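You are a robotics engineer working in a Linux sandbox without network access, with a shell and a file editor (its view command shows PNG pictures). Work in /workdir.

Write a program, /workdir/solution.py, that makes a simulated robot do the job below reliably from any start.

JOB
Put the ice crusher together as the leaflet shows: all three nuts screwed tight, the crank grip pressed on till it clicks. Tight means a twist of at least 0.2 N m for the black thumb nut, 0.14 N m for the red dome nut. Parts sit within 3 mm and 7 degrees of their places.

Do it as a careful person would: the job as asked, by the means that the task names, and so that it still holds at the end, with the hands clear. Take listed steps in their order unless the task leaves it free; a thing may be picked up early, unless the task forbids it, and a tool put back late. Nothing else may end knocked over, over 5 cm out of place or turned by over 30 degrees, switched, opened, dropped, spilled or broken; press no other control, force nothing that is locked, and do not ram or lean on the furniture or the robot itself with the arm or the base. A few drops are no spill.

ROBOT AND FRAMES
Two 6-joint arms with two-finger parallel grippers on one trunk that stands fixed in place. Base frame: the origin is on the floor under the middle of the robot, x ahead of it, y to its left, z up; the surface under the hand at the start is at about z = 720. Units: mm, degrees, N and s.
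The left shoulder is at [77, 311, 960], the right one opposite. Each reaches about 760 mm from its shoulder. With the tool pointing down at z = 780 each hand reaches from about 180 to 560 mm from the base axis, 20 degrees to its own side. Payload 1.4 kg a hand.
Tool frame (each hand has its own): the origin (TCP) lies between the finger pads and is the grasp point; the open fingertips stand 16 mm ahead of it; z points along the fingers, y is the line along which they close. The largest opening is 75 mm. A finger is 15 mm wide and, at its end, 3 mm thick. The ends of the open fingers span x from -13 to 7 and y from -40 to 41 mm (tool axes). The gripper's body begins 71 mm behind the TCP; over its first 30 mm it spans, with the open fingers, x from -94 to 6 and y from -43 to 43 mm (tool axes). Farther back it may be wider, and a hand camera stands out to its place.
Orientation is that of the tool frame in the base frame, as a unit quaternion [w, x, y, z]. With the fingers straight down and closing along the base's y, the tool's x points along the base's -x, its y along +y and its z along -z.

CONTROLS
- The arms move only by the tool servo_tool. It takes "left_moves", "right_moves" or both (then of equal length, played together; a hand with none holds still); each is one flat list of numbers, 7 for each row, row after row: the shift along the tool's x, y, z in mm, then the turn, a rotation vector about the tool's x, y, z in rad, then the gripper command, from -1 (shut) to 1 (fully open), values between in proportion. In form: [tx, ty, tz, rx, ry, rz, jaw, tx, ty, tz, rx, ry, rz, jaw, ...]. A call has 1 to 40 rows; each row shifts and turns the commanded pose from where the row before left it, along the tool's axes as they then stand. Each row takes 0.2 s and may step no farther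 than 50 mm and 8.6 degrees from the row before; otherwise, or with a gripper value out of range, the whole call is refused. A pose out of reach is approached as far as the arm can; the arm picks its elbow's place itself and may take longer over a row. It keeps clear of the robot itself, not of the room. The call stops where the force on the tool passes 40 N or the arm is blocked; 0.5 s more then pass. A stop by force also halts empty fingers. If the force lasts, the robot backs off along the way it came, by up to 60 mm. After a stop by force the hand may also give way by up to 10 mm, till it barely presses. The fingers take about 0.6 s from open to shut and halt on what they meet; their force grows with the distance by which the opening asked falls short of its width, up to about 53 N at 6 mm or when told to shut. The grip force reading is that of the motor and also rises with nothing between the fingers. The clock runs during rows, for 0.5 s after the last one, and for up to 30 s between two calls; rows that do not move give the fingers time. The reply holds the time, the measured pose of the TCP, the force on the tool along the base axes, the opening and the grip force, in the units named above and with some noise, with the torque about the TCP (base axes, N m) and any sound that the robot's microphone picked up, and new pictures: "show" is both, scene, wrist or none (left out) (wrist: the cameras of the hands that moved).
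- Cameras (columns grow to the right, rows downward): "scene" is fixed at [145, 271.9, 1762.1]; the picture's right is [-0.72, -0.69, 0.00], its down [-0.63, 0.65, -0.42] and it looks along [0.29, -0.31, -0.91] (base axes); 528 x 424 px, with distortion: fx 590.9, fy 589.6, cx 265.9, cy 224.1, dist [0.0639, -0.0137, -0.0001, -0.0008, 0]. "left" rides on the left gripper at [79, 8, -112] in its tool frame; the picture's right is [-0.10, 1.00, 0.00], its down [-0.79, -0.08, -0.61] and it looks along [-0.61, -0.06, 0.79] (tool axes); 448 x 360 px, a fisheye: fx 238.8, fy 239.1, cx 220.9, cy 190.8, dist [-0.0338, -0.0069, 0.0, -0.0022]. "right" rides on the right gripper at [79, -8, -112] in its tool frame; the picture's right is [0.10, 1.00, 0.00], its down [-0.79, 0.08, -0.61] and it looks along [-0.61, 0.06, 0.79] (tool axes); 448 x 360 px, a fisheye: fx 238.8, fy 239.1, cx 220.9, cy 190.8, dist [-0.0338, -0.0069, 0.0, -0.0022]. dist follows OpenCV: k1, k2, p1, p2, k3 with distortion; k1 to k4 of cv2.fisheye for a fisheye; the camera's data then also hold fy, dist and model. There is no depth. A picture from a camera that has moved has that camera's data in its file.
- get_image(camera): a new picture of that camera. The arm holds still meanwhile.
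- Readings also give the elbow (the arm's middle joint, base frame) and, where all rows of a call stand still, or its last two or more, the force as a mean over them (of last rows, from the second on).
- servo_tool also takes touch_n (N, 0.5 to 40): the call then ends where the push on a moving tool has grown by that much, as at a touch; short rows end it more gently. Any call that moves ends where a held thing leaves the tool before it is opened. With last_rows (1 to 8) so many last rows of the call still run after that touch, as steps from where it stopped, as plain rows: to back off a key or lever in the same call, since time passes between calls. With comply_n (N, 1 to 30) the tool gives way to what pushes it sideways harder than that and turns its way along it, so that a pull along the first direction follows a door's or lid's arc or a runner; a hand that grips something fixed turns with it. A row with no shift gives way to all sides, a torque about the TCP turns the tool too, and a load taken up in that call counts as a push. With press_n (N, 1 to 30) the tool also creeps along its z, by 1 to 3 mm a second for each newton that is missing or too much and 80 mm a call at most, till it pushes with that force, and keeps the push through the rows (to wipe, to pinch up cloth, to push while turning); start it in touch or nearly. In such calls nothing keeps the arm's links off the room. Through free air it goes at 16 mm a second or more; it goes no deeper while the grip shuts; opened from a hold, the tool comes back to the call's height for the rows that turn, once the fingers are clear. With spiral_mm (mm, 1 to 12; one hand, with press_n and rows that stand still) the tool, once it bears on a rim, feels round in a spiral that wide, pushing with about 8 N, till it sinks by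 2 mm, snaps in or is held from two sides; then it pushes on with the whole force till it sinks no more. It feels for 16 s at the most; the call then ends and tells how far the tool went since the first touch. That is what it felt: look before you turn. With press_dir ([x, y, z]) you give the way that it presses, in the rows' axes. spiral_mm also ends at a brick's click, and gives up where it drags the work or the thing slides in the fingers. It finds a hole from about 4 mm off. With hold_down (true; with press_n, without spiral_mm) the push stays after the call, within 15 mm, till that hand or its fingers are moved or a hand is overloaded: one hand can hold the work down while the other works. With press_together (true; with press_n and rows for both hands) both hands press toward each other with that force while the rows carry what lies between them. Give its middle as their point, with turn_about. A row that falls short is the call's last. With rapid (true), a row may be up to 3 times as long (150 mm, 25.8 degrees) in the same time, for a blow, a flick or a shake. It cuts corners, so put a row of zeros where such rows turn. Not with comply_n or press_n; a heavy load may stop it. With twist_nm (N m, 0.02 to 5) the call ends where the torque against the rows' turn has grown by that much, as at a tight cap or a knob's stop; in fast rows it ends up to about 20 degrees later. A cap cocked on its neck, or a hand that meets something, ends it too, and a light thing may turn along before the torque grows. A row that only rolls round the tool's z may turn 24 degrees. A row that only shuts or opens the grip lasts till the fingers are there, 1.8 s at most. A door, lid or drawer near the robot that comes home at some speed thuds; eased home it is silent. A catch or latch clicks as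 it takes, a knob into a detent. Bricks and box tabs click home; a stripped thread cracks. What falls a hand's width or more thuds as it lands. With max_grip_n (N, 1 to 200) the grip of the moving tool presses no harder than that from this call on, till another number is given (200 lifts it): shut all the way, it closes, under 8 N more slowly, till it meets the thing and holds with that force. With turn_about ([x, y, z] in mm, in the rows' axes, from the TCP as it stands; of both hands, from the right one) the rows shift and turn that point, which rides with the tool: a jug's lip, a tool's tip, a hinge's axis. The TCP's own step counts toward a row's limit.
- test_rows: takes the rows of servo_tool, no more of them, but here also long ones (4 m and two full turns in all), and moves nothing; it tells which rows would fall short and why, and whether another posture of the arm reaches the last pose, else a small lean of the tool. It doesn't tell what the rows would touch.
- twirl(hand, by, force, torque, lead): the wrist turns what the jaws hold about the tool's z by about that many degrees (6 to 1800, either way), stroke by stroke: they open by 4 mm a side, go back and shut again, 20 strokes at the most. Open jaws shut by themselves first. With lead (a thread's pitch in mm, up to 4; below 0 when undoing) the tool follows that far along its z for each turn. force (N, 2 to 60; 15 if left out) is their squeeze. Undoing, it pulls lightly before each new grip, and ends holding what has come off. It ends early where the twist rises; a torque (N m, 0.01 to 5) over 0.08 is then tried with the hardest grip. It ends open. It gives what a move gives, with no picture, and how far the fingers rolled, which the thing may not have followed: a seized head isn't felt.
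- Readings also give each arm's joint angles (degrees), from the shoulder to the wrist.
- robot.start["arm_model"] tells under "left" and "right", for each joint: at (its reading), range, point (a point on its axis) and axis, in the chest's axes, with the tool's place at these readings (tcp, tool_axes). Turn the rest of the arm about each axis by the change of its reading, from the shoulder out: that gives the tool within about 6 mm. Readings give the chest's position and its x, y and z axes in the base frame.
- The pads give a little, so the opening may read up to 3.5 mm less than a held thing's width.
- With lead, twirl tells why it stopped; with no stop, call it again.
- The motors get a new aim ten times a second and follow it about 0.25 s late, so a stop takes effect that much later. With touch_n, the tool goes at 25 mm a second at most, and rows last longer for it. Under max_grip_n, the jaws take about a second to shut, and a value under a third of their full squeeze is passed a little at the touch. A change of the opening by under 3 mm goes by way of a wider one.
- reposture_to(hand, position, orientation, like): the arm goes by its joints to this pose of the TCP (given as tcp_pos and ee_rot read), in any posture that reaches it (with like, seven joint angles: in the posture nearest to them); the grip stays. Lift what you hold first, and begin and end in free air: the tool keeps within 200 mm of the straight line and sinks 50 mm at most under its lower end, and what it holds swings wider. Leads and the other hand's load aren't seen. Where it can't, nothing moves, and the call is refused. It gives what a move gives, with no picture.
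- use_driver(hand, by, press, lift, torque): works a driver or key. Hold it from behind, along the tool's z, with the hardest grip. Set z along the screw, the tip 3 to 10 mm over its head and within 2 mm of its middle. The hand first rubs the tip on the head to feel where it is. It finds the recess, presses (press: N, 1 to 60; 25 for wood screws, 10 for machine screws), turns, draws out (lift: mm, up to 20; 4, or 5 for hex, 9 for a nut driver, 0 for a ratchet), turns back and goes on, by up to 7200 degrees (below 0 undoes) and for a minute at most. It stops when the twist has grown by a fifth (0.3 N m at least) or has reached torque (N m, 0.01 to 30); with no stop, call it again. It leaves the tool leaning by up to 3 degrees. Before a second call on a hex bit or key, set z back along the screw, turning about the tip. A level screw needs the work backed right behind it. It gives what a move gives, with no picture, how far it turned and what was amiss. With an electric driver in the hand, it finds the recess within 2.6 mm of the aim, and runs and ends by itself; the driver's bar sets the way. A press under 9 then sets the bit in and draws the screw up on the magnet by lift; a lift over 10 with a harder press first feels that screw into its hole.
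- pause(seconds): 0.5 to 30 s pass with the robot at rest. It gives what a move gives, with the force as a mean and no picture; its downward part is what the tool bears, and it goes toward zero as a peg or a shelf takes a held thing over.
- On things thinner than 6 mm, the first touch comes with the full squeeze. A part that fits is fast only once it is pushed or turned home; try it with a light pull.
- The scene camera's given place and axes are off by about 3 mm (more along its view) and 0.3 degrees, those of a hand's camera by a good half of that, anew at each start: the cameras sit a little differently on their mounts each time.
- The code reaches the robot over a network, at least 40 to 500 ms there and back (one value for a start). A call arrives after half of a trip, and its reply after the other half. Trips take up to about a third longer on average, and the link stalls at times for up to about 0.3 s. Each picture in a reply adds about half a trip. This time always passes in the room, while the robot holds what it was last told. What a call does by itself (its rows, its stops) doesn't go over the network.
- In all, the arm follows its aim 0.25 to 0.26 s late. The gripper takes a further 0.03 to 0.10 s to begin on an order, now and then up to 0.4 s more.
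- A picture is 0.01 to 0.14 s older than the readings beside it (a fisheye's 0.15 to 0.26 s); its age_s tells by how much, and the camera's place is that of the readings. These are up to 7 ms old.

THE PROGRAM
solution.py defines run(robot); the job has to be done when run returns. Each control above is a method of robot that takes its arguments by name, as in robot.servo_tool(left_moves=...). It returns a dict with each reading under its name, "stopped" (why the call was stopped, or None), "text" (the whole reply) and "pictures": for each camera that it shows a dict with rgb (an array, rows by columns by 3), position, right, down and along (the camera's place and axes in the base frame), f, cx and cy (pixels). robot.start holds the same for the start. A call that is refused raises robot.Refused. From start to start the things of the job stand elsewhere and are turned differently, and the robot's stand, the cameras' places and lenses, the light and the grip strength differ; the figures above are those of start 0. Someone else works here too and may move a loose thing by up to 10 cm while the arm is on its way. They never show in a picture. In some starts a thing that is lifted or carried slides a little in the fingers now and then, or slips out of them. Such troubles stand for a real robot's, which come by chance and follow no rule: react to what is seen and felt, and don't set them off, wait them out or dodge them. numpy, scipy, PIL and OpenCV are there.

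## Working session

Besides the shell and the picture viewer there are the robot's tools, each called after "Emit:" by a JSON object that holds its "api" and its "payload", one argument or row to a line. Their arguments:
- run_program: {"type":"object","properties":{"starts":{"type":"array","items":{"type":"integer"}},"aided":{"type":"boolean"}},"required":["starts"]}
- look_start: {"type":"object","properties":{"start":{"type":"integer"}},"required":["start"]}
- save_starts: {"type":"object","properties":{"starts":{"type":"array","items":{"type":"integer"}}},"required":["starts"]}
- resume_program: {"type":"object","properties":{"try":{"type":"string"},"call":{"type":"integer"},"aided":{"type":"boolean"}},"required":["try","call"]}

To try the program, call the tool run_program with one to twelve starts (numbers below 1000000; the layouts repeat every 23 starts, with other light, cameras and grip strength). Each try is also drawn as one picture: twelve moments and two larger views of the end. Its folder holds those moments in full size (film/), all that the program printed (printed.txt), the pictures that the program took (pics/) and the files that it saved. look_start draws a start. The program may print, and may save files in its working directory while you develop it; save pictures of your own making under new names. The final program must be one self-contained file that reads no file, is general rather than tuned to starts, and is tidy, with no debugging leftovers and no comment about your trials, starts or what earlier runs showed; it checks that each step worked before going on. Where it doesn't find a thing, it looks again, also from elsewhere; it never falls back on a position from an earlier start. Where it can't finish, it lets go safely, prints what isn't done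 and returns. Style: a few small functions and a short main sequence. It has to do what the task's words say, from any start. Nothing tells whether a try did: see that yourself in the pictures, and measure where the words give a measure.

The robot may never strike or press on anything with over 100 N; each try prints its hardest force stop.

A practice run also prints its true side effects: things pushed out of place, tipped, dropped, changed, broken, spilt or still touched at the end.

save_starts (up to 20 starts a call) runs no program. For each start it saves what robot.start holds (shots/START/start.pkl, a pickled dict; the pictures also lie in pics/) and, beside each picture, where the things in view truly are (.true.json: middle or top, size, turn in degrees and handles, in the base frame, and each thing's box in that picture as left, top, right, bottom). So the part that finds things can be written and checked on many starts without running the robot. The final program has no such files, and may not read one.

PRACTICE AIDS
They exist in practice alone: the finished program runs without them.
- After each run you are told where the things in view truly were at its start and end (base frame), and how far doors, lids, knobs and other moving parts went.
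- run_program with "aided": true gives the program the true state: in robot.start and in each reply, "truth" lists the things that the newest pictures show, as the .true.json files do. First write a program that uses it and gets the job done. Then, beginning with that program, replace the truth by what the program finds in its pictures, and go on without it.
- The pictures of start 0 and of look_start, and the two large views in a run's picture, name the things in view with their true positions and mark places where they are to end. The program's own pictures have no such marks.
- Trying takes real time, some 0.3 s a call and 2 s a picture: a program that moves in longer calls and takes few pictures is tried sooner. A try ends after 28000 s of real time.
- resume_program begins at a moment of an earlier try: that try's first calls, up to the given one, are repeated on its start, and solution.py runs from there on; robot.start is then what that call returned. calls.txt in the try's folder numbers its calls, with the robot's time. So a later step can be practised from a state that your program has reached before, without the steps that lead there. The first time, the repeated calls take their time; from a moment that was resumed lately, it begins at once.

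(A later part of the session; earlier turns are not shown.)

```bash
cd /workdir; cat src/70_*; cat src/90_*
```

```text
# ---------------------------------------------------------------- taking parts and laying them down

SURE = .16                              # the least support for a thing that is really there


def glance(bench, arm, part):
    """Measures a part's pose afresh."""
    view = bench.look(arm, part)
    if support([view], part) < SURE:
        raise Setback(f'the {part.name} is not where it should be')
    if part.parent is None:
        bench.lay(part, part.T, view.camera.T[:3, 3])


def holds(arm, part):
    width = span(part, inv(part.T) @ arm.hand.T)
    return max(width - 6, .3) < arm.width < width + 4


def grasp(bench, arm, part, pinch, lift):
    """Comes down from so high and pinches a part."""
    arm.set_jaw(Chooser(bench, part).opening(arm, part, pinch)[1])
    bench.visit(arm, withdrawn(part.T @ pinch, lift))
    glance(bench, arm, part)
    arm.go(withdrawn(part.T @ pinch, 14), within=2.5)
    glance(bench, arm, part)
    arm.go(part.T @ pinch, 6, within=2)
    arm.open_to(0)
    if not holds(arm, part):
        raise Setback(f'the fingers missed the {part.name}')


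def take(bench, arm, part, pinch):
    """Pinches a part and lifts it."""
    lift = HOVER if part.parent is None else KINDS[part.name].clear + 20
    grasp(bench, arm, part, pinch, lift)
    miss, across = to_twist(inv(arm.hand.T) @ part.T @ pinch), np.cross([0, 1, 0], pinch[2, :3])
    miss[1], miss[3:] = 0, miss[3:] - across * (across @ miss[3:])      # the pads centre it and square it up
    part.put(from_twist(miss) @ inv(pinch), arm.hand, IN_HAND)
    arm.load = part
    if not arm.go(withdrawn(arm.hand.T, lift)) or not holds(arm, part):
        raise Setback(f'the {part.name} did not come up')
    glance(bench, arm, part)
    part.put(part.local, arm.hand, IN_HAND)


def let_go(arm, up):
    """Opens the fingers and draws them away."""
    arm.open_to(arm.width + 16)
    arm.load = None
    arm.go(withdrawn(arm.hand.T, up))


def set_down(bench, arm, T):
    """Lays the held part down where it touches the table with the hand at T."""
    part = arm.load
    bench.travel(arm, raised(T, 30))
    bench.look(arm, part)
    skin = moved(T @ part.local, part.skin)
    T = raised(T, (bench.ground(skin) - skin[:, 2]).max())
    arm.go(raised(T, 6), within=3)
    arm.go(T, 3, free=False)
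    bench.lay(part, settled(part, part.T))
    let_go(arm, HOVER)
    part.info = firmness(5, 5, 1, 1, 1, 8)
    glance(bench, arm, part)


def put_aside(bench, arm):
    """Sets the held part down, as upright as may be, where there is room."""
    part, rests = arm.load, Rests(bench, arm.load)
    for tilt, spot in itertools.product((0, 90, 180), rests.spots):
        cost, T = rests.choose(arm, inv(part.local), spot, tilt)
        if cost < 8:
            return set_down(bench, arm, T)
    raise Setback(f'there is no room to lay the {part.name} down')


def relocate(bench, part, goals=()):
    """Lays a part down at a handier place, and nearer to upright if it has fallen."""
    plan = choose_detour(bench, part, goals)
    if not plan:
        raise Setback(f'no hand can take the {part.name}')
    take(bench, plan[0], part, plan[1])
    set_down(bench, plan[0], plan[2])


def clear_away(bench, parts, zones):
    """Lays some parts down outside some zones, each given by its points."""
    bench.kept_free = zones
    for part in parts:
        relocate(bench, part)
    bench.kept_free = []


def fetch(bench, part, goals):
    """Gets a part into a hand, by way of the table if it must be turned or passed over; gives the hand and the goal."""
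    for _ in range(5):
        plan = choose(bench, part, goals)
        if plan:
            take(bench, plan[0], part, plan[1])
            return plan[0], plan[2]
        other = None if grasps(bench, part) else hindrance(bench, part)
        if other:
            clear_away(bench, [other], [part.T[:3, 3] + tube('hole', 0, 170, 0, 1).skin(20)])
        else:
            relocate(bench, part, goals)
    raise Setback(f'no hand can take the {part.name} to its place')


# ---------------------------------------------------------------- fitting parts

PUSH = 2.2
ASIDES = ((0, 0), (0, 0), (-1.3, 0), (1.3, 0), (0, 0), (0, 1.3), (0, -1.3), (-2.6, 0), (2.6, 0), (0, 0))
MOUTHS = {'housing': [(-STUD, 0, 22), (STUD, 0, 22)], 'hopper': [(-STUD, 0, 0), (STUD, 0, 0)]}


def zigzag(sway, roll=0):
    """Swings of the wrist's joints that rub a part sideways over a rim."""
    swing, time = np.zeros((27, 6)), np.arange(1, 25) * 2 * np.pi
    swing[:24, 4], swing[:24, 5] = np.linspace(.6, 1, 24) * sway * np.sin(time / 8), roll * np.sin(time / 12)
    return swing


class Fitting:
    """A held part on its way to its seat."""

    def __init__(self, bench, arm, seat):
        self.bench, self.arm, self.part, self.seat = bench, arm, arm.load, seat
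        self.kind, self.mouths = KINDS[self.part.name], np.array(MOUTHS.get(self.part.name, [(0, 0, 0)]), float)
        self.short, self.rim = self.part.name == 'dome', -np.inf
        self.unfelt = len(self.mouths) == 1 and self.part.name not in ('dome', 'grip')

    def over(self, rise):
        """The hand's pose with the part so far over its seat."""
        return raised(self.seat.T, rise) @ inv(self.part.local)

    def misses(self):
        """From the part's holes to where they belong."""
        return moved(self.seat.T, self.mouths) - moved(self.part.T, self.mouths)

    def rise(self):
        return -self.misses()[:, 2].min()

    def astray(self):
        return np.hypot(*self.misses()[:, :2].T).max()

    def look(self):
        view = watch(self.bench, self.arm, self.seat, self.part)
        if not holds(self.arm, self.part) or support([view], self.part) < SURE * .7:
            raise Setback(f'the {self.part.name} has slipped')
        return view

    def approach(self):
        self.bench.travel(self.arm, self.over(self.kind.clear + 22))
        view = self.look()
        if self.kind.clear > self.kind.entry + 15:
            self.arm.go(self.over(self.kind.clear + 10), 8, within=2)
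        return view

    def hover(self):
        self.arm.go(self.over(self.kind.entry + 6), 8, within=2)
        self.arm.anchor()
        return self.look()

    def align(self, aside):
        """Brings the holes over their places, but so many mm outward and sideways."""
        offset = (spin(2, self.arm.q[0]) @ shift(*aside))[:3, 3]
        for _ in range(5):
            if np.hypot(*(self.misses() + offset)[:, :2].T).max() > .6:
                self.arm.nudge(moved(self.part.T, self.mouths), self.misses() + offset)

    def touch(self):
        """A picture hardly tells how far off the part is; but now it bears on a rim of known height."""
        ray = unit(self.part.T[:3, 3] - self.arm.camera.T[:3, 3])
        slide = ray * np.clip((self.kind.entry - .2 - self.rise()) * ray[2] / (ray[2] ** 2 + .15), -4, 4)
        own, self.unfelt = np.r_[ray @ self.part.T[:3, :3], 0, 0, 0], False
        self.part.put(inv(self.arm.hand.T) @ shift(*slide) @ self.part.T, self.arm.hand, IN_HAND + 2 * np.outer(own, own))

    def sunk(self):
        """Whether the part has gone on; if it seems so, it must also go deeper."""
        if self.rise() < self.kind.entry - 1.5:
            self.arm.lean(min(self.rise() - self.kind.release, 5), PUSH + 1)
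        height = forward(self.arm.q)[2, 3]
        self.rim = max(self.rim, height)
        return self.astray() < 4 and (self.rise() < self.kind.entry - 3.5 or self.short and height < self.rim - 1.7)

    def peck(self, aside, roll=0):
        """One try at setting the part on; it is lifted again if that fails."""
        self.align(aside)
        self.arm.lean(self.rise() - self.kind.entry, PUSH)
        if self.sunk():
            return True
        self.look()
        if self.unfelt and self.rise() > self.kind.entry - 2.5:
            self.touch()
        if self.astray() < 2.5:
            self.arm.lean(0, PUSH, zigzag(2, roll))
            if self.sunk():
                return True
        self.arm.hoist(self.kind.entry + 4 - self.rise())
        if not 0 < self.rise() - self.kind.entry < 10 or self.astray() > 7:
            self.hover()
        return False

    def enter(self):
        """A part that goes on only a short way first feels for the height of the rim."""
        self.hover()
        if not any(self.peck(aside) for aside in ((0, 4.5),) * self.short + ASIDES):
            raise Setback(f'the {self.part.name} does not go on')

    def lower(self):
        for _ in range(3):
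            self.arm.go(self.over(self.kind.release - 2), 5, free=False)
            if self.rise() < self.kind.release + 2.5:
                break
            self.arm.lean(0, PUSH + 1, zigzag(2))

    def release(self, rise=0):
        """Lets go, and checks that the part then sits so far over its seat."""
        self.part.put(raised(self.seat.local, rise), self.seat.parent, SEATED)
        let_go(self.arm, max(50, self.kind.clear - self.kind.release + 15))
        check_seat(self.bench, self.arm, self.part, self.seat, rise)


def watch(bench, arm, seat, part):
    """Measures the assembly under a seat, and the part that belongs there."""
    stand = bench.part('stand')
    view = bench.look(arm, *seat.parent.chain(), part)
    if support([view], *[b for b in bench.parts if stand in b.chain()]) < SURE:
        raise Setback('the stand is not where it should be')
    stand.belief = stand.local
    if seat.parent.info is SWIVELS:
        crank = seat.parent
        crank.belief = shift(z=KINDS['crank'].seat) @ spin(2, heading(crank.local[:2, 0])) @ spin(1, 2.3)
    return view


def check_seat(bench, arm, part, seat, rise=0, slack=2.2):
    """Makes sure that a part sits so far over its seat; else it is noted where it hangs, or as lost."""
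    crank = part.name == 'crank'
    for attempt in range(arm is None, 3):
        if attempt:
            arm, T = choose_view(bench, moved(seat.T, part.middle * 1.6 * UP), [arm] if arm else bench.arms, attempt - 1)
            bench.visit(arm, T)
        part.put(raised(seat.local, rise) @ spin(1, 4 * crank), seat.parent, firmness(.7, .7, 3, 2, 2, 3 + 4 * crank))
        view = watch(bench, arm, seat, part)
        off = to_twist(inv(part.belief) @ part.local)
        if support([view], part) > SURE and abs(off[2]) < slack and np.hypot(*off[3:5]) < 5:
            return part.put(turned(part.belief, off[5]), seat.parent, SWIVELS if crank else SEATED)
    poses = []
    for height in np.arange(0, KINDS[part.name].entry + 3, 6):
        part.put(raised(seat.local, height), seat.parent, firmness(2, 2, 3, 5, 5, 5))
        sweep([view], part, [part])
        fit([view], [part], [part], (4, 2))
        poses.append((support([view], part), part.local))
    found, local = max(poses, key=lambda pair: pair[0])
    part.put(local, seat.parent, LEANING) if found > SURE else part.put(seat.T)
    raise Setback(f'the {part.name} does not sit right')


def hex_corners(view, rotor):
    """For each heading from 0 to 59 degrees: how clearly the rotor's hexagon shows an edge there."""
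    toward = heading(view.camera.T[:3, 3] - rotor.T[:3, 3])
    angles = (toward + wrap(np.arange(60) - toward, 60) + np.array([-7, 7])[:, None, None]) * DEG
    points = np.stack(np.broadcast_arrays(7.8 * np.cos(angles), 7.8 * np.sin(angles), np.arange(89.5, 96)[:, None]), -1)
    before, after = np.median(lookup(view.rgb, view.project(points + rotor.T[:3, 3])), axis=1)
    return np.linalg.norm(after - before, axis=1)


def engage(fitting, view):
    """Sets the crank on the rotor's hexagon, and then turns it along the stand."""
    seat, rotor, arm = fitting.seat, fitting.seat.parent, fitting.arm
    straight, corners = seat.local, hex_corners(view, rotor) + hex_corners(fitting.hover(), rotor)
    phase = corners.argmax() + 30 - heading(seat.T[:2, 0])
    for trial in (0, 0, 10, -10, 20, -20, 30, 0):
        seat.local = straight @ spin(2, wrap(phase + trial, 60))
        fitting.hover()
        if any(fitting.peck(aside, 4) for aside in ASIDES[:3]):
            fitting.lower()
            seat.local = straight
            arm.go(fitting.over(0), 3, free=False)
            return
    raise Setback('the crank does not go on')


def press(fitting):
    """Pushes the grip down till it has clicked, and leaves the crank along the stand."""
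    arm, crank = fitting.arm, fitting.seat.parent
    fitting.lower()
    for force in range(6, 22, 3):
        arm.bear(force)
        if arm.clicked:
            break
    arm.bear(0)
    if not arm.clicked:
        raise Setback('the grip does not click')
    fitting.look()
    askew = wrap(heading(crank.T[:2, 0]) - heading(fitting.bench.part('stand').T[:2, 0]), 180)
    if abs(askew) > 3:
        crank.put(turned(crank.belief, -askew), crank.parent, SWIVELS)
        arm.go(fitting.over(0), 3, free=False)


# ---------------------------------------------------------------- screwing

TIGHT = {'nut': .34, 'dome': .24}       # N m beyond the joints' friction, with a margin


class Screwing:
    """A hand that turns a nut down its thread, stroke by stroke."""

    def __init__(self, bench, nut, seat):
        self.bench, self.nut, self.seat, self.idle = bench, nut, seat, [.08]
        plan = choose_strokes(bench, nut, shift(*seat.T[:3, 3]))
        if not plan:
            raise Setback(f'no hand can turn the {nut.name}')
        self.arm, self.pinch, self.first, self.last = plan
        self.opening = KINDS[nut.name].width + 12

    def hold(self, angle, rise=0):
        return shift(*self.seat.T[:2, 3], self.nut.T[2, 3] + rise) @ spin(2, angle) @ self.pinch

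    def swing(self, start, end, rise, **options):
        angles = np.linspace(start, end, int(abs(end - start) / 7.5) + 2)[1:]
        return self.arm.follow([self.arm.model.joints_for(self.hold(a, rise)) for a in angles], **options)

    def measure(self):
        self.nut.put(shift(*self.seat.local[:2, 3], self.nut.local[2, 3]), self.seat.parent, firmness(.5, .5, 1.5, 1, 1, 3))
        if support([watch(self.bench, self.arm, self.seat, self.nut)], self.nut) < SURE * .7:
            self.nut.put(self.nut.T)
            raise Setback(f'the {self.nut.name} has come off')
        self.nut.local[2, 3] = np.clip(self.nut.local[2, 3], self.seat.local[2, 3], self.seat.local[2, 3] + 8)

    def reach(self):
        self.arm.set_jaw(self.opening)
        self.bench.visit(self.arm, self.hold(self.first, 30))
        self.measure()

    def grip(self, force):
        self.arm.go(self.hold(self.first, 1.5), 6, within=2)
        self.arm.open_to(0, force)

    def go_back(self):
        """Lets go and swings to where a stroke begins."""
        self.arm.open_to(self.opening)
        turn = heading((self.arm.hand.T @ inv(self.pinch))[:2, 0])
        middle = (self.first + self.last) / 2
        self.swing(middle + wrap(turn - middle), self.first, 2)
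        self.arm.anchor()

    def stroke(self):
        """A light stroke; tells whether the nut ran free all the way."""
        self.grip(15)
        free = self.swing(self.first, self.last, 0, free=False, twist_nm=.12)
        self.idle += [self.arm.twist] * free
        return free

    def wring(self):
        """A slow and firm stroke; tells whether the nut got tight."""
        self.grip(40)
        wanted = TIGHT[self.nut.name] + np.clip(np.median(self.idle), 0, .2)
        for angle in np.arange(self.first - 4, max(self.last, self.first - 90), -4):
            self.arm.follow([self.arm.model.joints_for(self.hold(angle, 1))], free=False)
            if self.arm.twist > wanted:
                self.arm.send([self.arm.q])
                return True
        return False

    def run(self):
        self.reach()
        for count in range(1, int(4500 / (self.first - self.last))):
            free = self.stroke()
            self.go_back()
            if not free:
                if self.wring():
                    let_go(self.arm, 50)
                    return check_seat(self.bench, self.arm, self.nut, self.seat)
                self.go_back()
            if count % 3 == 0 or not free:
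                self.measure()
        raise Setback(f'the {self.nut.name} does not get tight')


# ---------------------------------------------------------------- the job

def drag(bench, stand, berth):
    """Pulls the stand over the board by one of its posts."""
    plan = choose(bench, stand, [berth])
    if not plan:
        raise Setback('no hand can pull the stand nearer')
    arm, pinch, _ = plan
    grasp(bench, arm, stand, pinch, 25)
    held = inv(stand.T) @ arm.hand.T
    arm.follow([arm.model.joints_for(T @ held) for T in glide(stand.T, berth, 5)], free=False)
    stand.put(flattened(arm.hand.T @ inv(held)), None, firmness(5, 5, .05, .05, .05, 8))
    let_go(arm, 30)
    glance(bench, arm, stand)


def flattened(T):
    return shift(*T[:2, 3], BOARD) @ spin(2, heading(T[:2, 0]))


def draw_near(bench, stand):
    """Brings a stand that is too far off within reach, after clearing its way."""
    for _ in range(3):
        if handy(bench, stand.T, 548):
            return
        berth, blocking = choose_berth(bench, stand)
        clear_away(bench, blocking, [moved(T, stand.solids[0].skin(15)) for T in glide(stand.T, berth, 20)])
        drag(bench, stand, berth)


def prepare(bench):
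    """Gets the stand ready, and fetches the parts out from behind it."""
    draw_near(bench, bench.part('stand'))
    for part in barred(bench):
        if choose_detour(bench, part, ()):
            relocate(bench, part)


def mount(bench, part, seat):
    """Takes a part to its seat and sets it on."""
    turns = (0, 180) if part.name in ('housing', 'hopper', 'crank') else TURNS
    arm, goal = fetch(bench, part, [pose(seat.T[:3, 3], bench.part('stand').T[:3, :3]) @ spin(2, a) for a in turns])
    seat.local = seat.local @ spin(2, heading((inv(seat.T) @ goal)[:2, 0]))
    fitting, arm.clicked = Fitting(bench, arm, seat), False
    view = fitting.approach()
    if part.name == 'crank':
        engage(fitting, view)
    else:
        fitting.enter()
        press(fitting) if part.name == 'grip' else fitting.lower()
    fitting.release(KINDS[part.name].release if part.name in TIGHT else 0)


def back_off(bench, arm):
    """Draws a hand up out of whatever it was doing; it keeps only what it really holds."""
    if arm.load and not holds(arm, arm.load):
        arm.load.put(arm.load.T)
        arm.load = None
    if arm.load:
        near = np.hypot(*(arm.load.T - bench.part('stand').T)[:2, 3]) < 100
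        top = max(moved(part.T, part.skin)[:, 2].max() for part in bench.known if not bench.holder(part))
        arm.go(raised(arm.hand.T, max((top if near else BOARD) + 15 - arm.load.T[2, 3], 5)), 8)
    elif Room(bench).gap(hand_hulls(arm, arm.width), arm.hand.T, 25) < 25:
        arm.open_to(min(75, arm.width + 14))
        arm.go(withdrawn(arm.hand.T, 50))
    arm.anchor()


def recheck(bench, part):
    """Looks at a loose part, and searches for it if it has gone."""
    if part in bench.known:
        with contextlib.suppress(Setback):
            arm, T = choose_view(bench, moved(part.T, part.middle), bench.arms, 0, (170, 240))
            bench.visit(arm, T)
            return glance(bench, arm, part)
    search(bench, part)


def recover(bench, part, seat):
    """Frees the hands after a setback, and finds out where the stand and the part now are."""
    for arm in bench.arms:
        bench.mishaps.append((arm.side, arm.q))
        back_off(bench, arm)
        if arm.load:
            put_aside(bench, arm)
    recheck(bench, bench.part('stand'))
    if not seated(part) and np.hypot(*(part.T - seat.T)[:2, 3]) < 25:
        thread = KINDS[part.name].release / 2 * (part.name in TIGHT)
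        with contextlib.suppress(Setback):
            check_seat(bench, None, part, seat, thread, thread + 2.2)
    if part.parent is None:
        recheck(bench, part)


def seated(part):
    return part.parent is not None and part.info is not LEANING


def install(bench, name, x):
    """Carries out one step of the leaflet, with fresh tries after setbacks."""
    seat = Body('seat', local=shift(x, 0, KINDS[name].seat), parent=bench.part(KINDS[name].base))
    part = min((part for part in bench.parts if part.name == name and part.parent is None),
               key=lambda part: np.linalg.norm(part.T - seat.T))
    bench.mishaps, bench.kept_free = [], []
    for attempt in range(7):
        try:
            if attempt or part not in bench.known:
                recover(bench, part, seat)
            if name == 'cup':
                prepare(bench)
            if not seated(part):
                mount(bench, part, seat)
            if name in TIGHT:
                Screwing(bench, part, seat).run()
            return
        except Setback as trouble:
            print(f'Setback: {trouble}.')
    raise Setback(f'the {name} could not be fitted')


def stand_clear(bench):
    """Lays down what a hand still holds and takes both hands away."""
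    for arm in bench.arms:
        with contextlib.suppress(Setback, bench.robot.Refused):
            back_off(bench, arm)
            if arm.load:
                put_aside(bench, arm)
        with contextlib.suppress(Setback, bench.robot.Refused):
            bench.park(arm)


def run(robot):
    bench, steps = Bench(robot), list(STEPS)
    try:
        survey(bench)
        while steps:
            install(bench, *steps[0])
            steps.pop(0)
        print('The ice crusher is put together.')
    except (Setback, robot.Refused) as trouble:
        print(f'Stopped: {trouble}. Not done: {", ".join(name for name, _ in steps)}.')
    stand_clear(bench)
```

```bash
cd /workdir; cat src/00_* src/10_* src/20_* 
```

```text
"""Puts the ice crusher together in the leaflet's order.

The motors' readings are some degrees off, so every pose that matters is measured: models of the parts are
fitted to the edges in the pictures, together with the cameras' own poses.  Units: mm, degrees, N.
"""
import collections
import contextlib
import copy
import itertools

import cv2
import numpy as np
from scipy import ndimage
from scipy.spatial import ConvexHull, cKDTree
from scipy.spatial.transform import Rotation

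DEG = np.pi / 180
UP = np.array([0., 0., 1.])


class Setback(Exception):
    """A step did not work out."""


# ---------------------------------------------------------------- poses (4 x 4 matrices)

def pose(position=(0, 0, 0), turn=np.eye(3)):
    T = np.eye(4)
    T[:3, :3], T[:3, 3] = turn, position
    return T


def shift(x=0., y=0., z=0.):
    return pose((x, y, z))


def spin(axis, degrees):
    """A turn about axis 0, 1 or 2."""
    T, (i, j) = np.eye(4), ((1, 2), (2, 0), (0, 1))[axis]
    T[i, i] = T[j, j] = np.cos(degrees * DEG)
    T[j, i] = np.sin(degrees * DEG)
    T[i, j] = -T[j, i]
    return T


def inv(T):
    return pose(-T[:3, :3].T @ T[:3, 3], T[:3, :3].T)


def moved(T, points):
    return points @ T[:3, :3].T + T[:3, 3]


def from_twist(v):
    """The pose of a shift (mm) and a rotation vector (degrees)."""
    return pose(v[:3], cv2.Rodrigues(np.asarray(v[3:], float) * DEG)[0])


def to_twist(T):
    return np.r_[T[:3, 3], Rotation.from_matrix(T[:3, :3]).as_rotvec() / DEG]


def adjoint(T):
    """Takes a small twist from the frame T to the frame in which T is given."""
    return np.block([[T[:3, :3], np.cross(T[:3, 3], T[:3, :3].T).T * DEG], [np.zeros((3, 3)), T[:3, :3]]])


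def unit(v):
    return v / (np.linalg.norm(v, axis=-1, keepdims=True) + 1e-12)


def tilt_of(T):
    return np.arccos(np.clip(T[2, 2], -1, 1)) / DEG


def heading(v):
    return np.arctan2(v[1], v[0]) / DEG


def wrap(degrees, period=360):
    return (degrees + period / 2) % period - period / 2


def firmness(*sigmas):
    """The information matrix of six standard deviations."""
    return np.diag(1 / np.array(sigmas, float) ** 2)


# ---------------------------------------------------------------- shapes

# How each material looks from above and from the side.
LOOKS = {'wood': ((150, 125, 95), (115, 90, 60)), 'mat': ((76, 87, 95), (115, 88, 55)),
         'red': ((150, 48, 48), (100, 26, 26)), 'blue': ((42, 62, 160), (24, 34, 105)),
         'white': ((185, 185, 185), (128, 130, 130)), 'black': ((50, 50, 52), (24, 24, 25)),
         'brass': ((150, 112, 30), (95, 68, 16)), 'steel': ((175, 178, 186), (84, 85, 92)),
         'thread': ((175, 178, 186), (135, 137, 143)), 'hole': ((35, 35, 35), (35, 35, 35)),
         'hand': ((48, 48, 50), (40, 40, 42)), 'paper': ((165, 162, 160), (150, 148, 146))}


class Lathe:
    """A solid of revolution; its outline (radius, height) runs outward, upward and back."""

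    def __init__(self, look, outline, at=(0, 0)):
        self.look, self.at, self.outline = look, np.array([*at, 0.]), np.array(outline, float)
        self.start, self.run = self.outline[:-1], np.diff(self.outline, axis=0)
        self.normal = unit(np.c_[self.run[:, 1], -self.run[:, 0]])

    def hit(self, eye, rays):
        """Distance and surface normal at which each ray from the eye enters."""
        e, (nr, nz) = eye - self.at, self.normal.T
        c, dz = (self.normal * self.start).sum(1) - nz * e[2], nz * rays[:, 2:]
        A = nr ** 2 * (rays[:, :2] ** 2).sum(1, keepdims=True) - dz ** 2
        B = nr ** 2 * (rays[:, :2] @ e[:2])[:, None] + c * dz
        root = np.sqrt(np.maximum(B * B - A * (nr ** 2 * (e[:2] @ e[:2]) - c ** 2), 0))
        t = (-B - np.where(nr < 0, -root, root)) / (A + 1e-15)
        x, y, z = (e[k] + t * rays[:, k:k + 1] for k in range(3))
        r, z = np.sqrt(x * x + y * y) - self.start[:, 0], z - self.start[:, 1]
        along = (r * self.run[:, 0] + z * self.run[:, 1]) / (self.run ** 2).sum(1)
        t = np.where((along >= 0) & (along <= 1) & (abs(r * nr + z * nz) < .05) & (t > 0), t, np.inf)
        k = np.arange(len(rays)), t.argmin(1)
        return t[k], np.c_[unit(np.c_[x[k], y[k]]) * nr[k[1], None], nz[k[1]]]

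    def edges(self, eye, gap):
        """Points and tangents along the rims and the flanks' outlines."""
        points, tangents, e = [], [], eye - self.at
        for r, z in np.unique(self.outline[self.outline[:, 0] > 0], axis=0):
            a = np.linspace(0, 2 * np.pi, int(np.clip(2 * np.pi * r / gap, 8, 90)), endpoint=False)
            points.append(np.c_[r * np.cos(a), r * np.sin(a), 0 * a + z])
            tangents.append(np.c_[-np.sin(a), np.cos(a), 0 * a])
        for (r, z), (dr, dz), (nr, nz) in zip(self.start, self.run, self.normal):
            cos = (r - nz / nr * (e[2] - z)) / np.hypot(*e[:2]) if dz > 0 else 2
            for a in np.arctan2(e[1], e[0]) + np.array([-1, 1]) * np.arccos(cos) if abs(cos) < 1 else ():
                out = np.array([np.cos(a), np.sin(a), 0])
                s = spaced(np.hypot(dr, dz), gap)
                points.append((r + s * dr) * out + (z + s * dz) * UP)
                tangents.append(0 * s + unit(dr * out + dz * UP))
        return np.vstack(points) + self.at, np.vstack(tangents)

    def skin(self, gap):
        """Points on the surface."""
        rims = np.vstack([self.outline] + [a + spaced(np.hypot(*d), gap) * d for a, d in zip(self.start, self.run)
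                                           if np.hypot(*d) > 1.5 * gap])
        turns = [np.linspace(0, 2 * np.pi, int(2 * np.pi * r / gap) + 4, endpoint=False) for r, _ in rims]
        return np.vstack([np.c_[r * np.cos(a), r * np.sin(a), 0 * a + z] for (r, z), a in zip(rims, turns)]) + self.at


class Hull:
    """A convex solid, given by its corners."""

    def __init__(self, look, corners):
        hull = ConvexHull(np.array(corners, float))
        self.look, self.planes = look, np.unique(hull.equations.round(6), axis=0)
        self.corners = hull.points[hull.vertices]
        self.faces, normals = hull.points[hull.simplices], hull.equations[:, :3]
        self.lines = [np.delete(self.faces[i], k, 0) for i, near in enumerate(hull.neighbors)
                      for k, j in enumerate(near) if j > i and normals[i] @ normals[j] < .995]

    def hit(self, eye, rays):
        slope = rays @ self.planes[:, :3].T + 1e-12
        t = -(self.planes[:, :3] @ eye + self.planes[:, 3]) / slope
        enter, leave = np.where(slope < 0, t, -np.inf), np.where(slope > 0, t, np.inf).min(1)
        first = enter.max(1)
        return np.where((first < leave) & (first > 0), first, np.inf), self.planes[enter.argmax(1), :3]

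    def edges(self, eye, gap):
        points = [a + spaced(np.linalg.norm(b - a), gap) * (b - a) for a, b in self.lines]
        return np.vstack(points), np.vstack([0 * p + unit(b - a) for p, (a, b) in zip(points, self.lines)])

    def skin(self, gap):
        points = []
        for face in self.faces:
            n = int(np.linalg.norm(face - face[[1, 2, 0]], axis=1).max() / gap) + 1
            i, j = np.triu_indices(n + 1)
            points.append(np.c_[i, j - i, n - j] / n @ face)
        return thinned(np.vstack([self.corners, *points]), gap)

    def distance(self, points):
        """How far points lie outside (a little less off the corners)."""
        return (points @ self.planes[:, :3].T + self.planes[:, 3]).max(-1)


def thinned(points, gap):
    return points[np.unique((points / gap).round(), axis=0, return_index=True)[1]]


def spaced(length, gap):
    n = int(np.clip(length / gap, 1, 60))
    return (np.arange(n)[:, None] + .5) / n


def box(look, x, y, z):
    return Hull(look, list(itertools.product(x, y, z)))


def prism(look, sides, across, z, at=(0, 0), phase=0):
    """A regular prism, so much across its flats, with a corner at the angle phase."""
    a, r = (np.arange(sides) * 360 / sides + phase) * DEG, across / 2 / np.cos(np.pi / sides)
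    return Hull(look, [(at[0] + r * np.cos(t), at[1] + r * np.sin(t), h) for t in a for h in z])


def tube(look, inner, outer, low, high, at=(0, 0)):
    bore = [(inner, low)] if inner else []
    return Lathe(look, [(inner, low), (outer, low), (outer, high), (inner, high)] + bore, at)


class Body:
    """A frame, maybe with a shape, that hangs from a parent; belief and info are the prior on its local pose."""

    def __init__(self, name, solids=(), local=np.eye(4), parent=None, info=None, gap=4):
        self.name = name
        self.reshape(solids, gap)
        self.put(local, parent, info)

    def reshape(self, solids, gap=7):
        self.solids = list(solids)
        self.skin = np.vstack([s.skin(gap) for s in solids] or [np.zeros((1, 3))])
        self.middle = (self.skin.min(0) + self.skin.max(0)) / 2
        self.radius = np.linalg.norm(self.skin - self.middle, axis=1).max() + 4

    def put(self, local, parent=None, info=None):
        self.local, self.belief, self.parent, self.info = local, local, parent, info

    @property
    def T(self):
        return self.local if self.parent is None else self.parent.T @ self.local

    def chain(self):
        return [self] + (self.parent.chain() if self.parent else [])


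def cast(bodies, eye, rays):
    """What the rays meet: distance, index of the body (-1 for none) and the colour to expect."""
    depth, index = np.full(len(rays), np.inf), np.full(len(rays), -1)
    colour = np.tile(np.array(LOOKS['wood'][0], float), (len(rays), 1))
    for i, body in enumerate(bodies):
        T = body.T
        centre = moved(T, body.middle) - eye
        near = np.flatnonzero(centre @ centre - np.maximum(rays @ centre, 0) ** 2 < body.radius ** 2)
        for solid in body.solids if len(near) else ():
            t, normal = solid.hit(moved(inv(T), eye), rays[near] @ T[:3, :3])
            first = t < depth[near]
            top, side = np.array(LOOKS[solid.look], float)
            depth[near[first]], index[near[first]] = t[first], i
            colour[near[first]] = side + np.clip(normal[first] @ T[2, :3], 0, 1)[:, None] * (top - side)
    return depth, index, colour


# ---------------------------------------------------------------- the parts, each with its foot at the origin

TABLE, BOARD = 720, 729                 # heights
STUD, PIN = 78.2, 62.4                  # from the shaft to a stud and to the crank's pin
SIDES = (-1, 1)


def hole(radius, top, at=(0, 0)):
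    return tube('hole', 0, radius, top - 1, top + .05, at)


def bore(radius, top=1):
    """A hole that shows from below too."""
    return tube('hole', 0, radius, -.05, top + .05)


def wings(look, low, high):
    return [solid for s in SIDES for solid in (box(look, (32 * s, 91.3 * s), (-12, 12), (low, high)),
                                               hole(3.3, high, (s * STUD, 0)))]


def post(x):
    return [tube('steel', 0, 9, 13, 111.7, (x, 0)), tube('steel', 0, 2.8, 111.7, 133, (x, 0)),
            tube('thread', 0, 2.8, 133, 146.5, (x, 0))]


SHAPES = {
    'board': [box('mat', (-298, 298), (-147.5, 147.5), (0, 9))],
    'stand': [box('red', (-99.3, 99.3), (-59.3, 59.3), (0, 14.5)), tube('black', 27, 29.5, 14.5, 21.6),
              *post(-STUD), *post(STUD)],
    'cup': [Lathe('steel', [(0, 0), (25, 0), (28.9, 68.3), (25.7, 68.3), (22, 3), (0, 3)]), hole(22, 3)],
    'housing': [tube('red', 29.8, 34.1, 0, 33.8), tube('red', 0, 10, 0, 6), box('red', (-31, 31), (-4, 4), (0, 5.5)),
                tube('steel', 0, 4, 6, 116), tube('thread', 0, 3, 116, 125.5), *wings('red', 22, 33.8)],
    'bush': [tube('brass', 0, 10, 0, 11.7), bore(4, 11.7)],
    'ring': [tube('steel', 23.3, 29.4, 0, 39)],
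    'rotor': [Lathe('steel', [(0, 0), (16, 0), (16, 20), (9.5, 27), (9.6, 87.5), (0, 87.5)]),
              tube('steel', 0, 7.3, 87.5, 97.7), bore(4.1, 97.7)],
    'hopper': [Lathe('white', [(30.3, 0), (34, 0), (34, 11.2), (42.7, 35.4), (42.7, 49.5), (39, 49.5), (39, 35.4),
                               (30.3, 11.2), (30.3, 0)]), *wings('white', 0, 11.2)],
    'lid': [Lathe('blue', [(0, 0), (38, 0), (38, 4.7), (44, 4.7), (44, 8.6), (16.8, 8.6), (16.8, 23.7), (0, 23.7)]),
            hole(10.3, 23.7)],
    'crank': [tube('steel', 0, 12.4, 0, 9.8), prism('hole', 6, 13.8, (8.8, 9.85), phase=30),
              box('steel', (10, 70.8), (-5.7, 5.7), (2, 8.2)), tube('steel', 0, 2.6, 8.2, 22, (PIN, 0))],
    'nut': [tube('black', 0, 7.4, 0, 4), tube('black', 0, 12.5, 4, 14.6), bore(3.1, 14.6)],
    'dome': [Lathe('red', [(0, 0), (12.2, 0), (12.2, 14.8), (8.1, 18.3), (0, 20)]), bore(3.1)],
    'grip': [Lathe('black', [(0, 0), (7.4, 0), (7.4, 11), (11.1, 19.3), (11.1, 31), (6, 33.3), (0, 33.8)])],
}

# weight; the pinch's width, its distance from the axis and heights for the fingertips; the part beneath and the seat's
# height on it; and heights over that seat at which the part first touches, clears all and is let go.
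Kind = collections.namedtuple('Kind', 'weight width aside tips base seat entry clear release')
KINDS = {
    'stand': Kind(0, 18, 0, (45, 70), None, 0, 0, 0, 0),
    'cup': Kind(1.3, 57, 0, (48,), 'stand', 16, 5.6, 8, 0),
    'housing': Kind(2.9, 8, 0, (62, 78), 'stand', 90, 34.5, 35, 0),
    'bush': Kind(.3, 20, 0, (2.5,), 'housing', 6, 120, 120, 52),
    'ring': Kind(2.7, 59, 0, (26,), 'housing', 3.5, 30.5, 122, 12),
    'rotor': Kind(2.6, 19, 0, (42, 58), 'housing', 18, 108, 108, 0),
    'hopper': Kind(.8, 4, 41, (38,), 'stand', 124, 22.5, 92, 0),
    'nut': Kind(.2, 25, 0, (3.5,), 'stand', 135.5, 11.3, 12, 6),
    'lid': Kind(.5, 33.5, 0, (11,), 'rotor', 60, 27.5, 48, 0),
    'crank': Kind(.6, 24.8, 0, (2.5,), 'rotor', 88, 9.7, 20, 0),
    'dome': Kind(.2, 24.4, 0, (3.5,), 'housing', 116.5, 9.3, 10, 6.3),
    'grip': Kind(.1, 22, 0, (16,), 'crank', 10.5, 11.3, 12, 0),
}

# The leaflet's order, with each seat's place along the part beneath.
STEPS = (('cup', 0), ('housing', 0), ('bush', 0), ('ring', 0), ('rotor', 0), ('hopper', 0), ('nut', -STUD), ('nut', STUD),
         ('lid', 0), ('crank', 0), ('dome', 0), ('grip', PIN))


def finger(s):
    """The three convex pieces of a finger whose pad lies at y = 0."""
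    tip = [(6.8, 0, 13.7), (6.8, 2.3, 13.7), (.4, 0, 15.8), (.4, 2.3, 15.8), (-8, 0, 12)]
    waist = [(-28.7, .4, -14), (-28.7, 2.4, -14), (6.8, 0, -12.8), (6.8, 7.2, -12.8)]
    knee = [(-44, 1.8, -31), (-44, 6, -31), (-44, 1.8, -70), (-44, 24.3, -70), (-44, 20, -51.6)]
    front = [(8.7, 21, -51.6), (8.7, 24.3, -70), (8.7, 2, -70)]
    heel = [(-94, 2, -57), (-94, 2, -70), (-94, 20, -70), (-94, 20, -60)]
    return [Hull('hand', np.array(c) * [1, s, 1]) for c in (tip + waist, waist + knee + front, knee + heel)]


def hand_body(s):
    """Palm, motors and camera of the left (1) or right (-1) hand."""
    camera = [(x, 8 * s + y, z) for y in (-12, 12) for x, z in ((70, -119), (88, -105), (102, -123), (84, -138))]
    return [box('hand', (-96, 8), (-46, 46), (-86, -63)), prism('hand', 8, 64, (-170, -86), (-44, 0)),
            box('hand', (-14, 85), (8 * s - 5, 8 * s + 5), (-138, -124)), Hull('hand', camera)]
```

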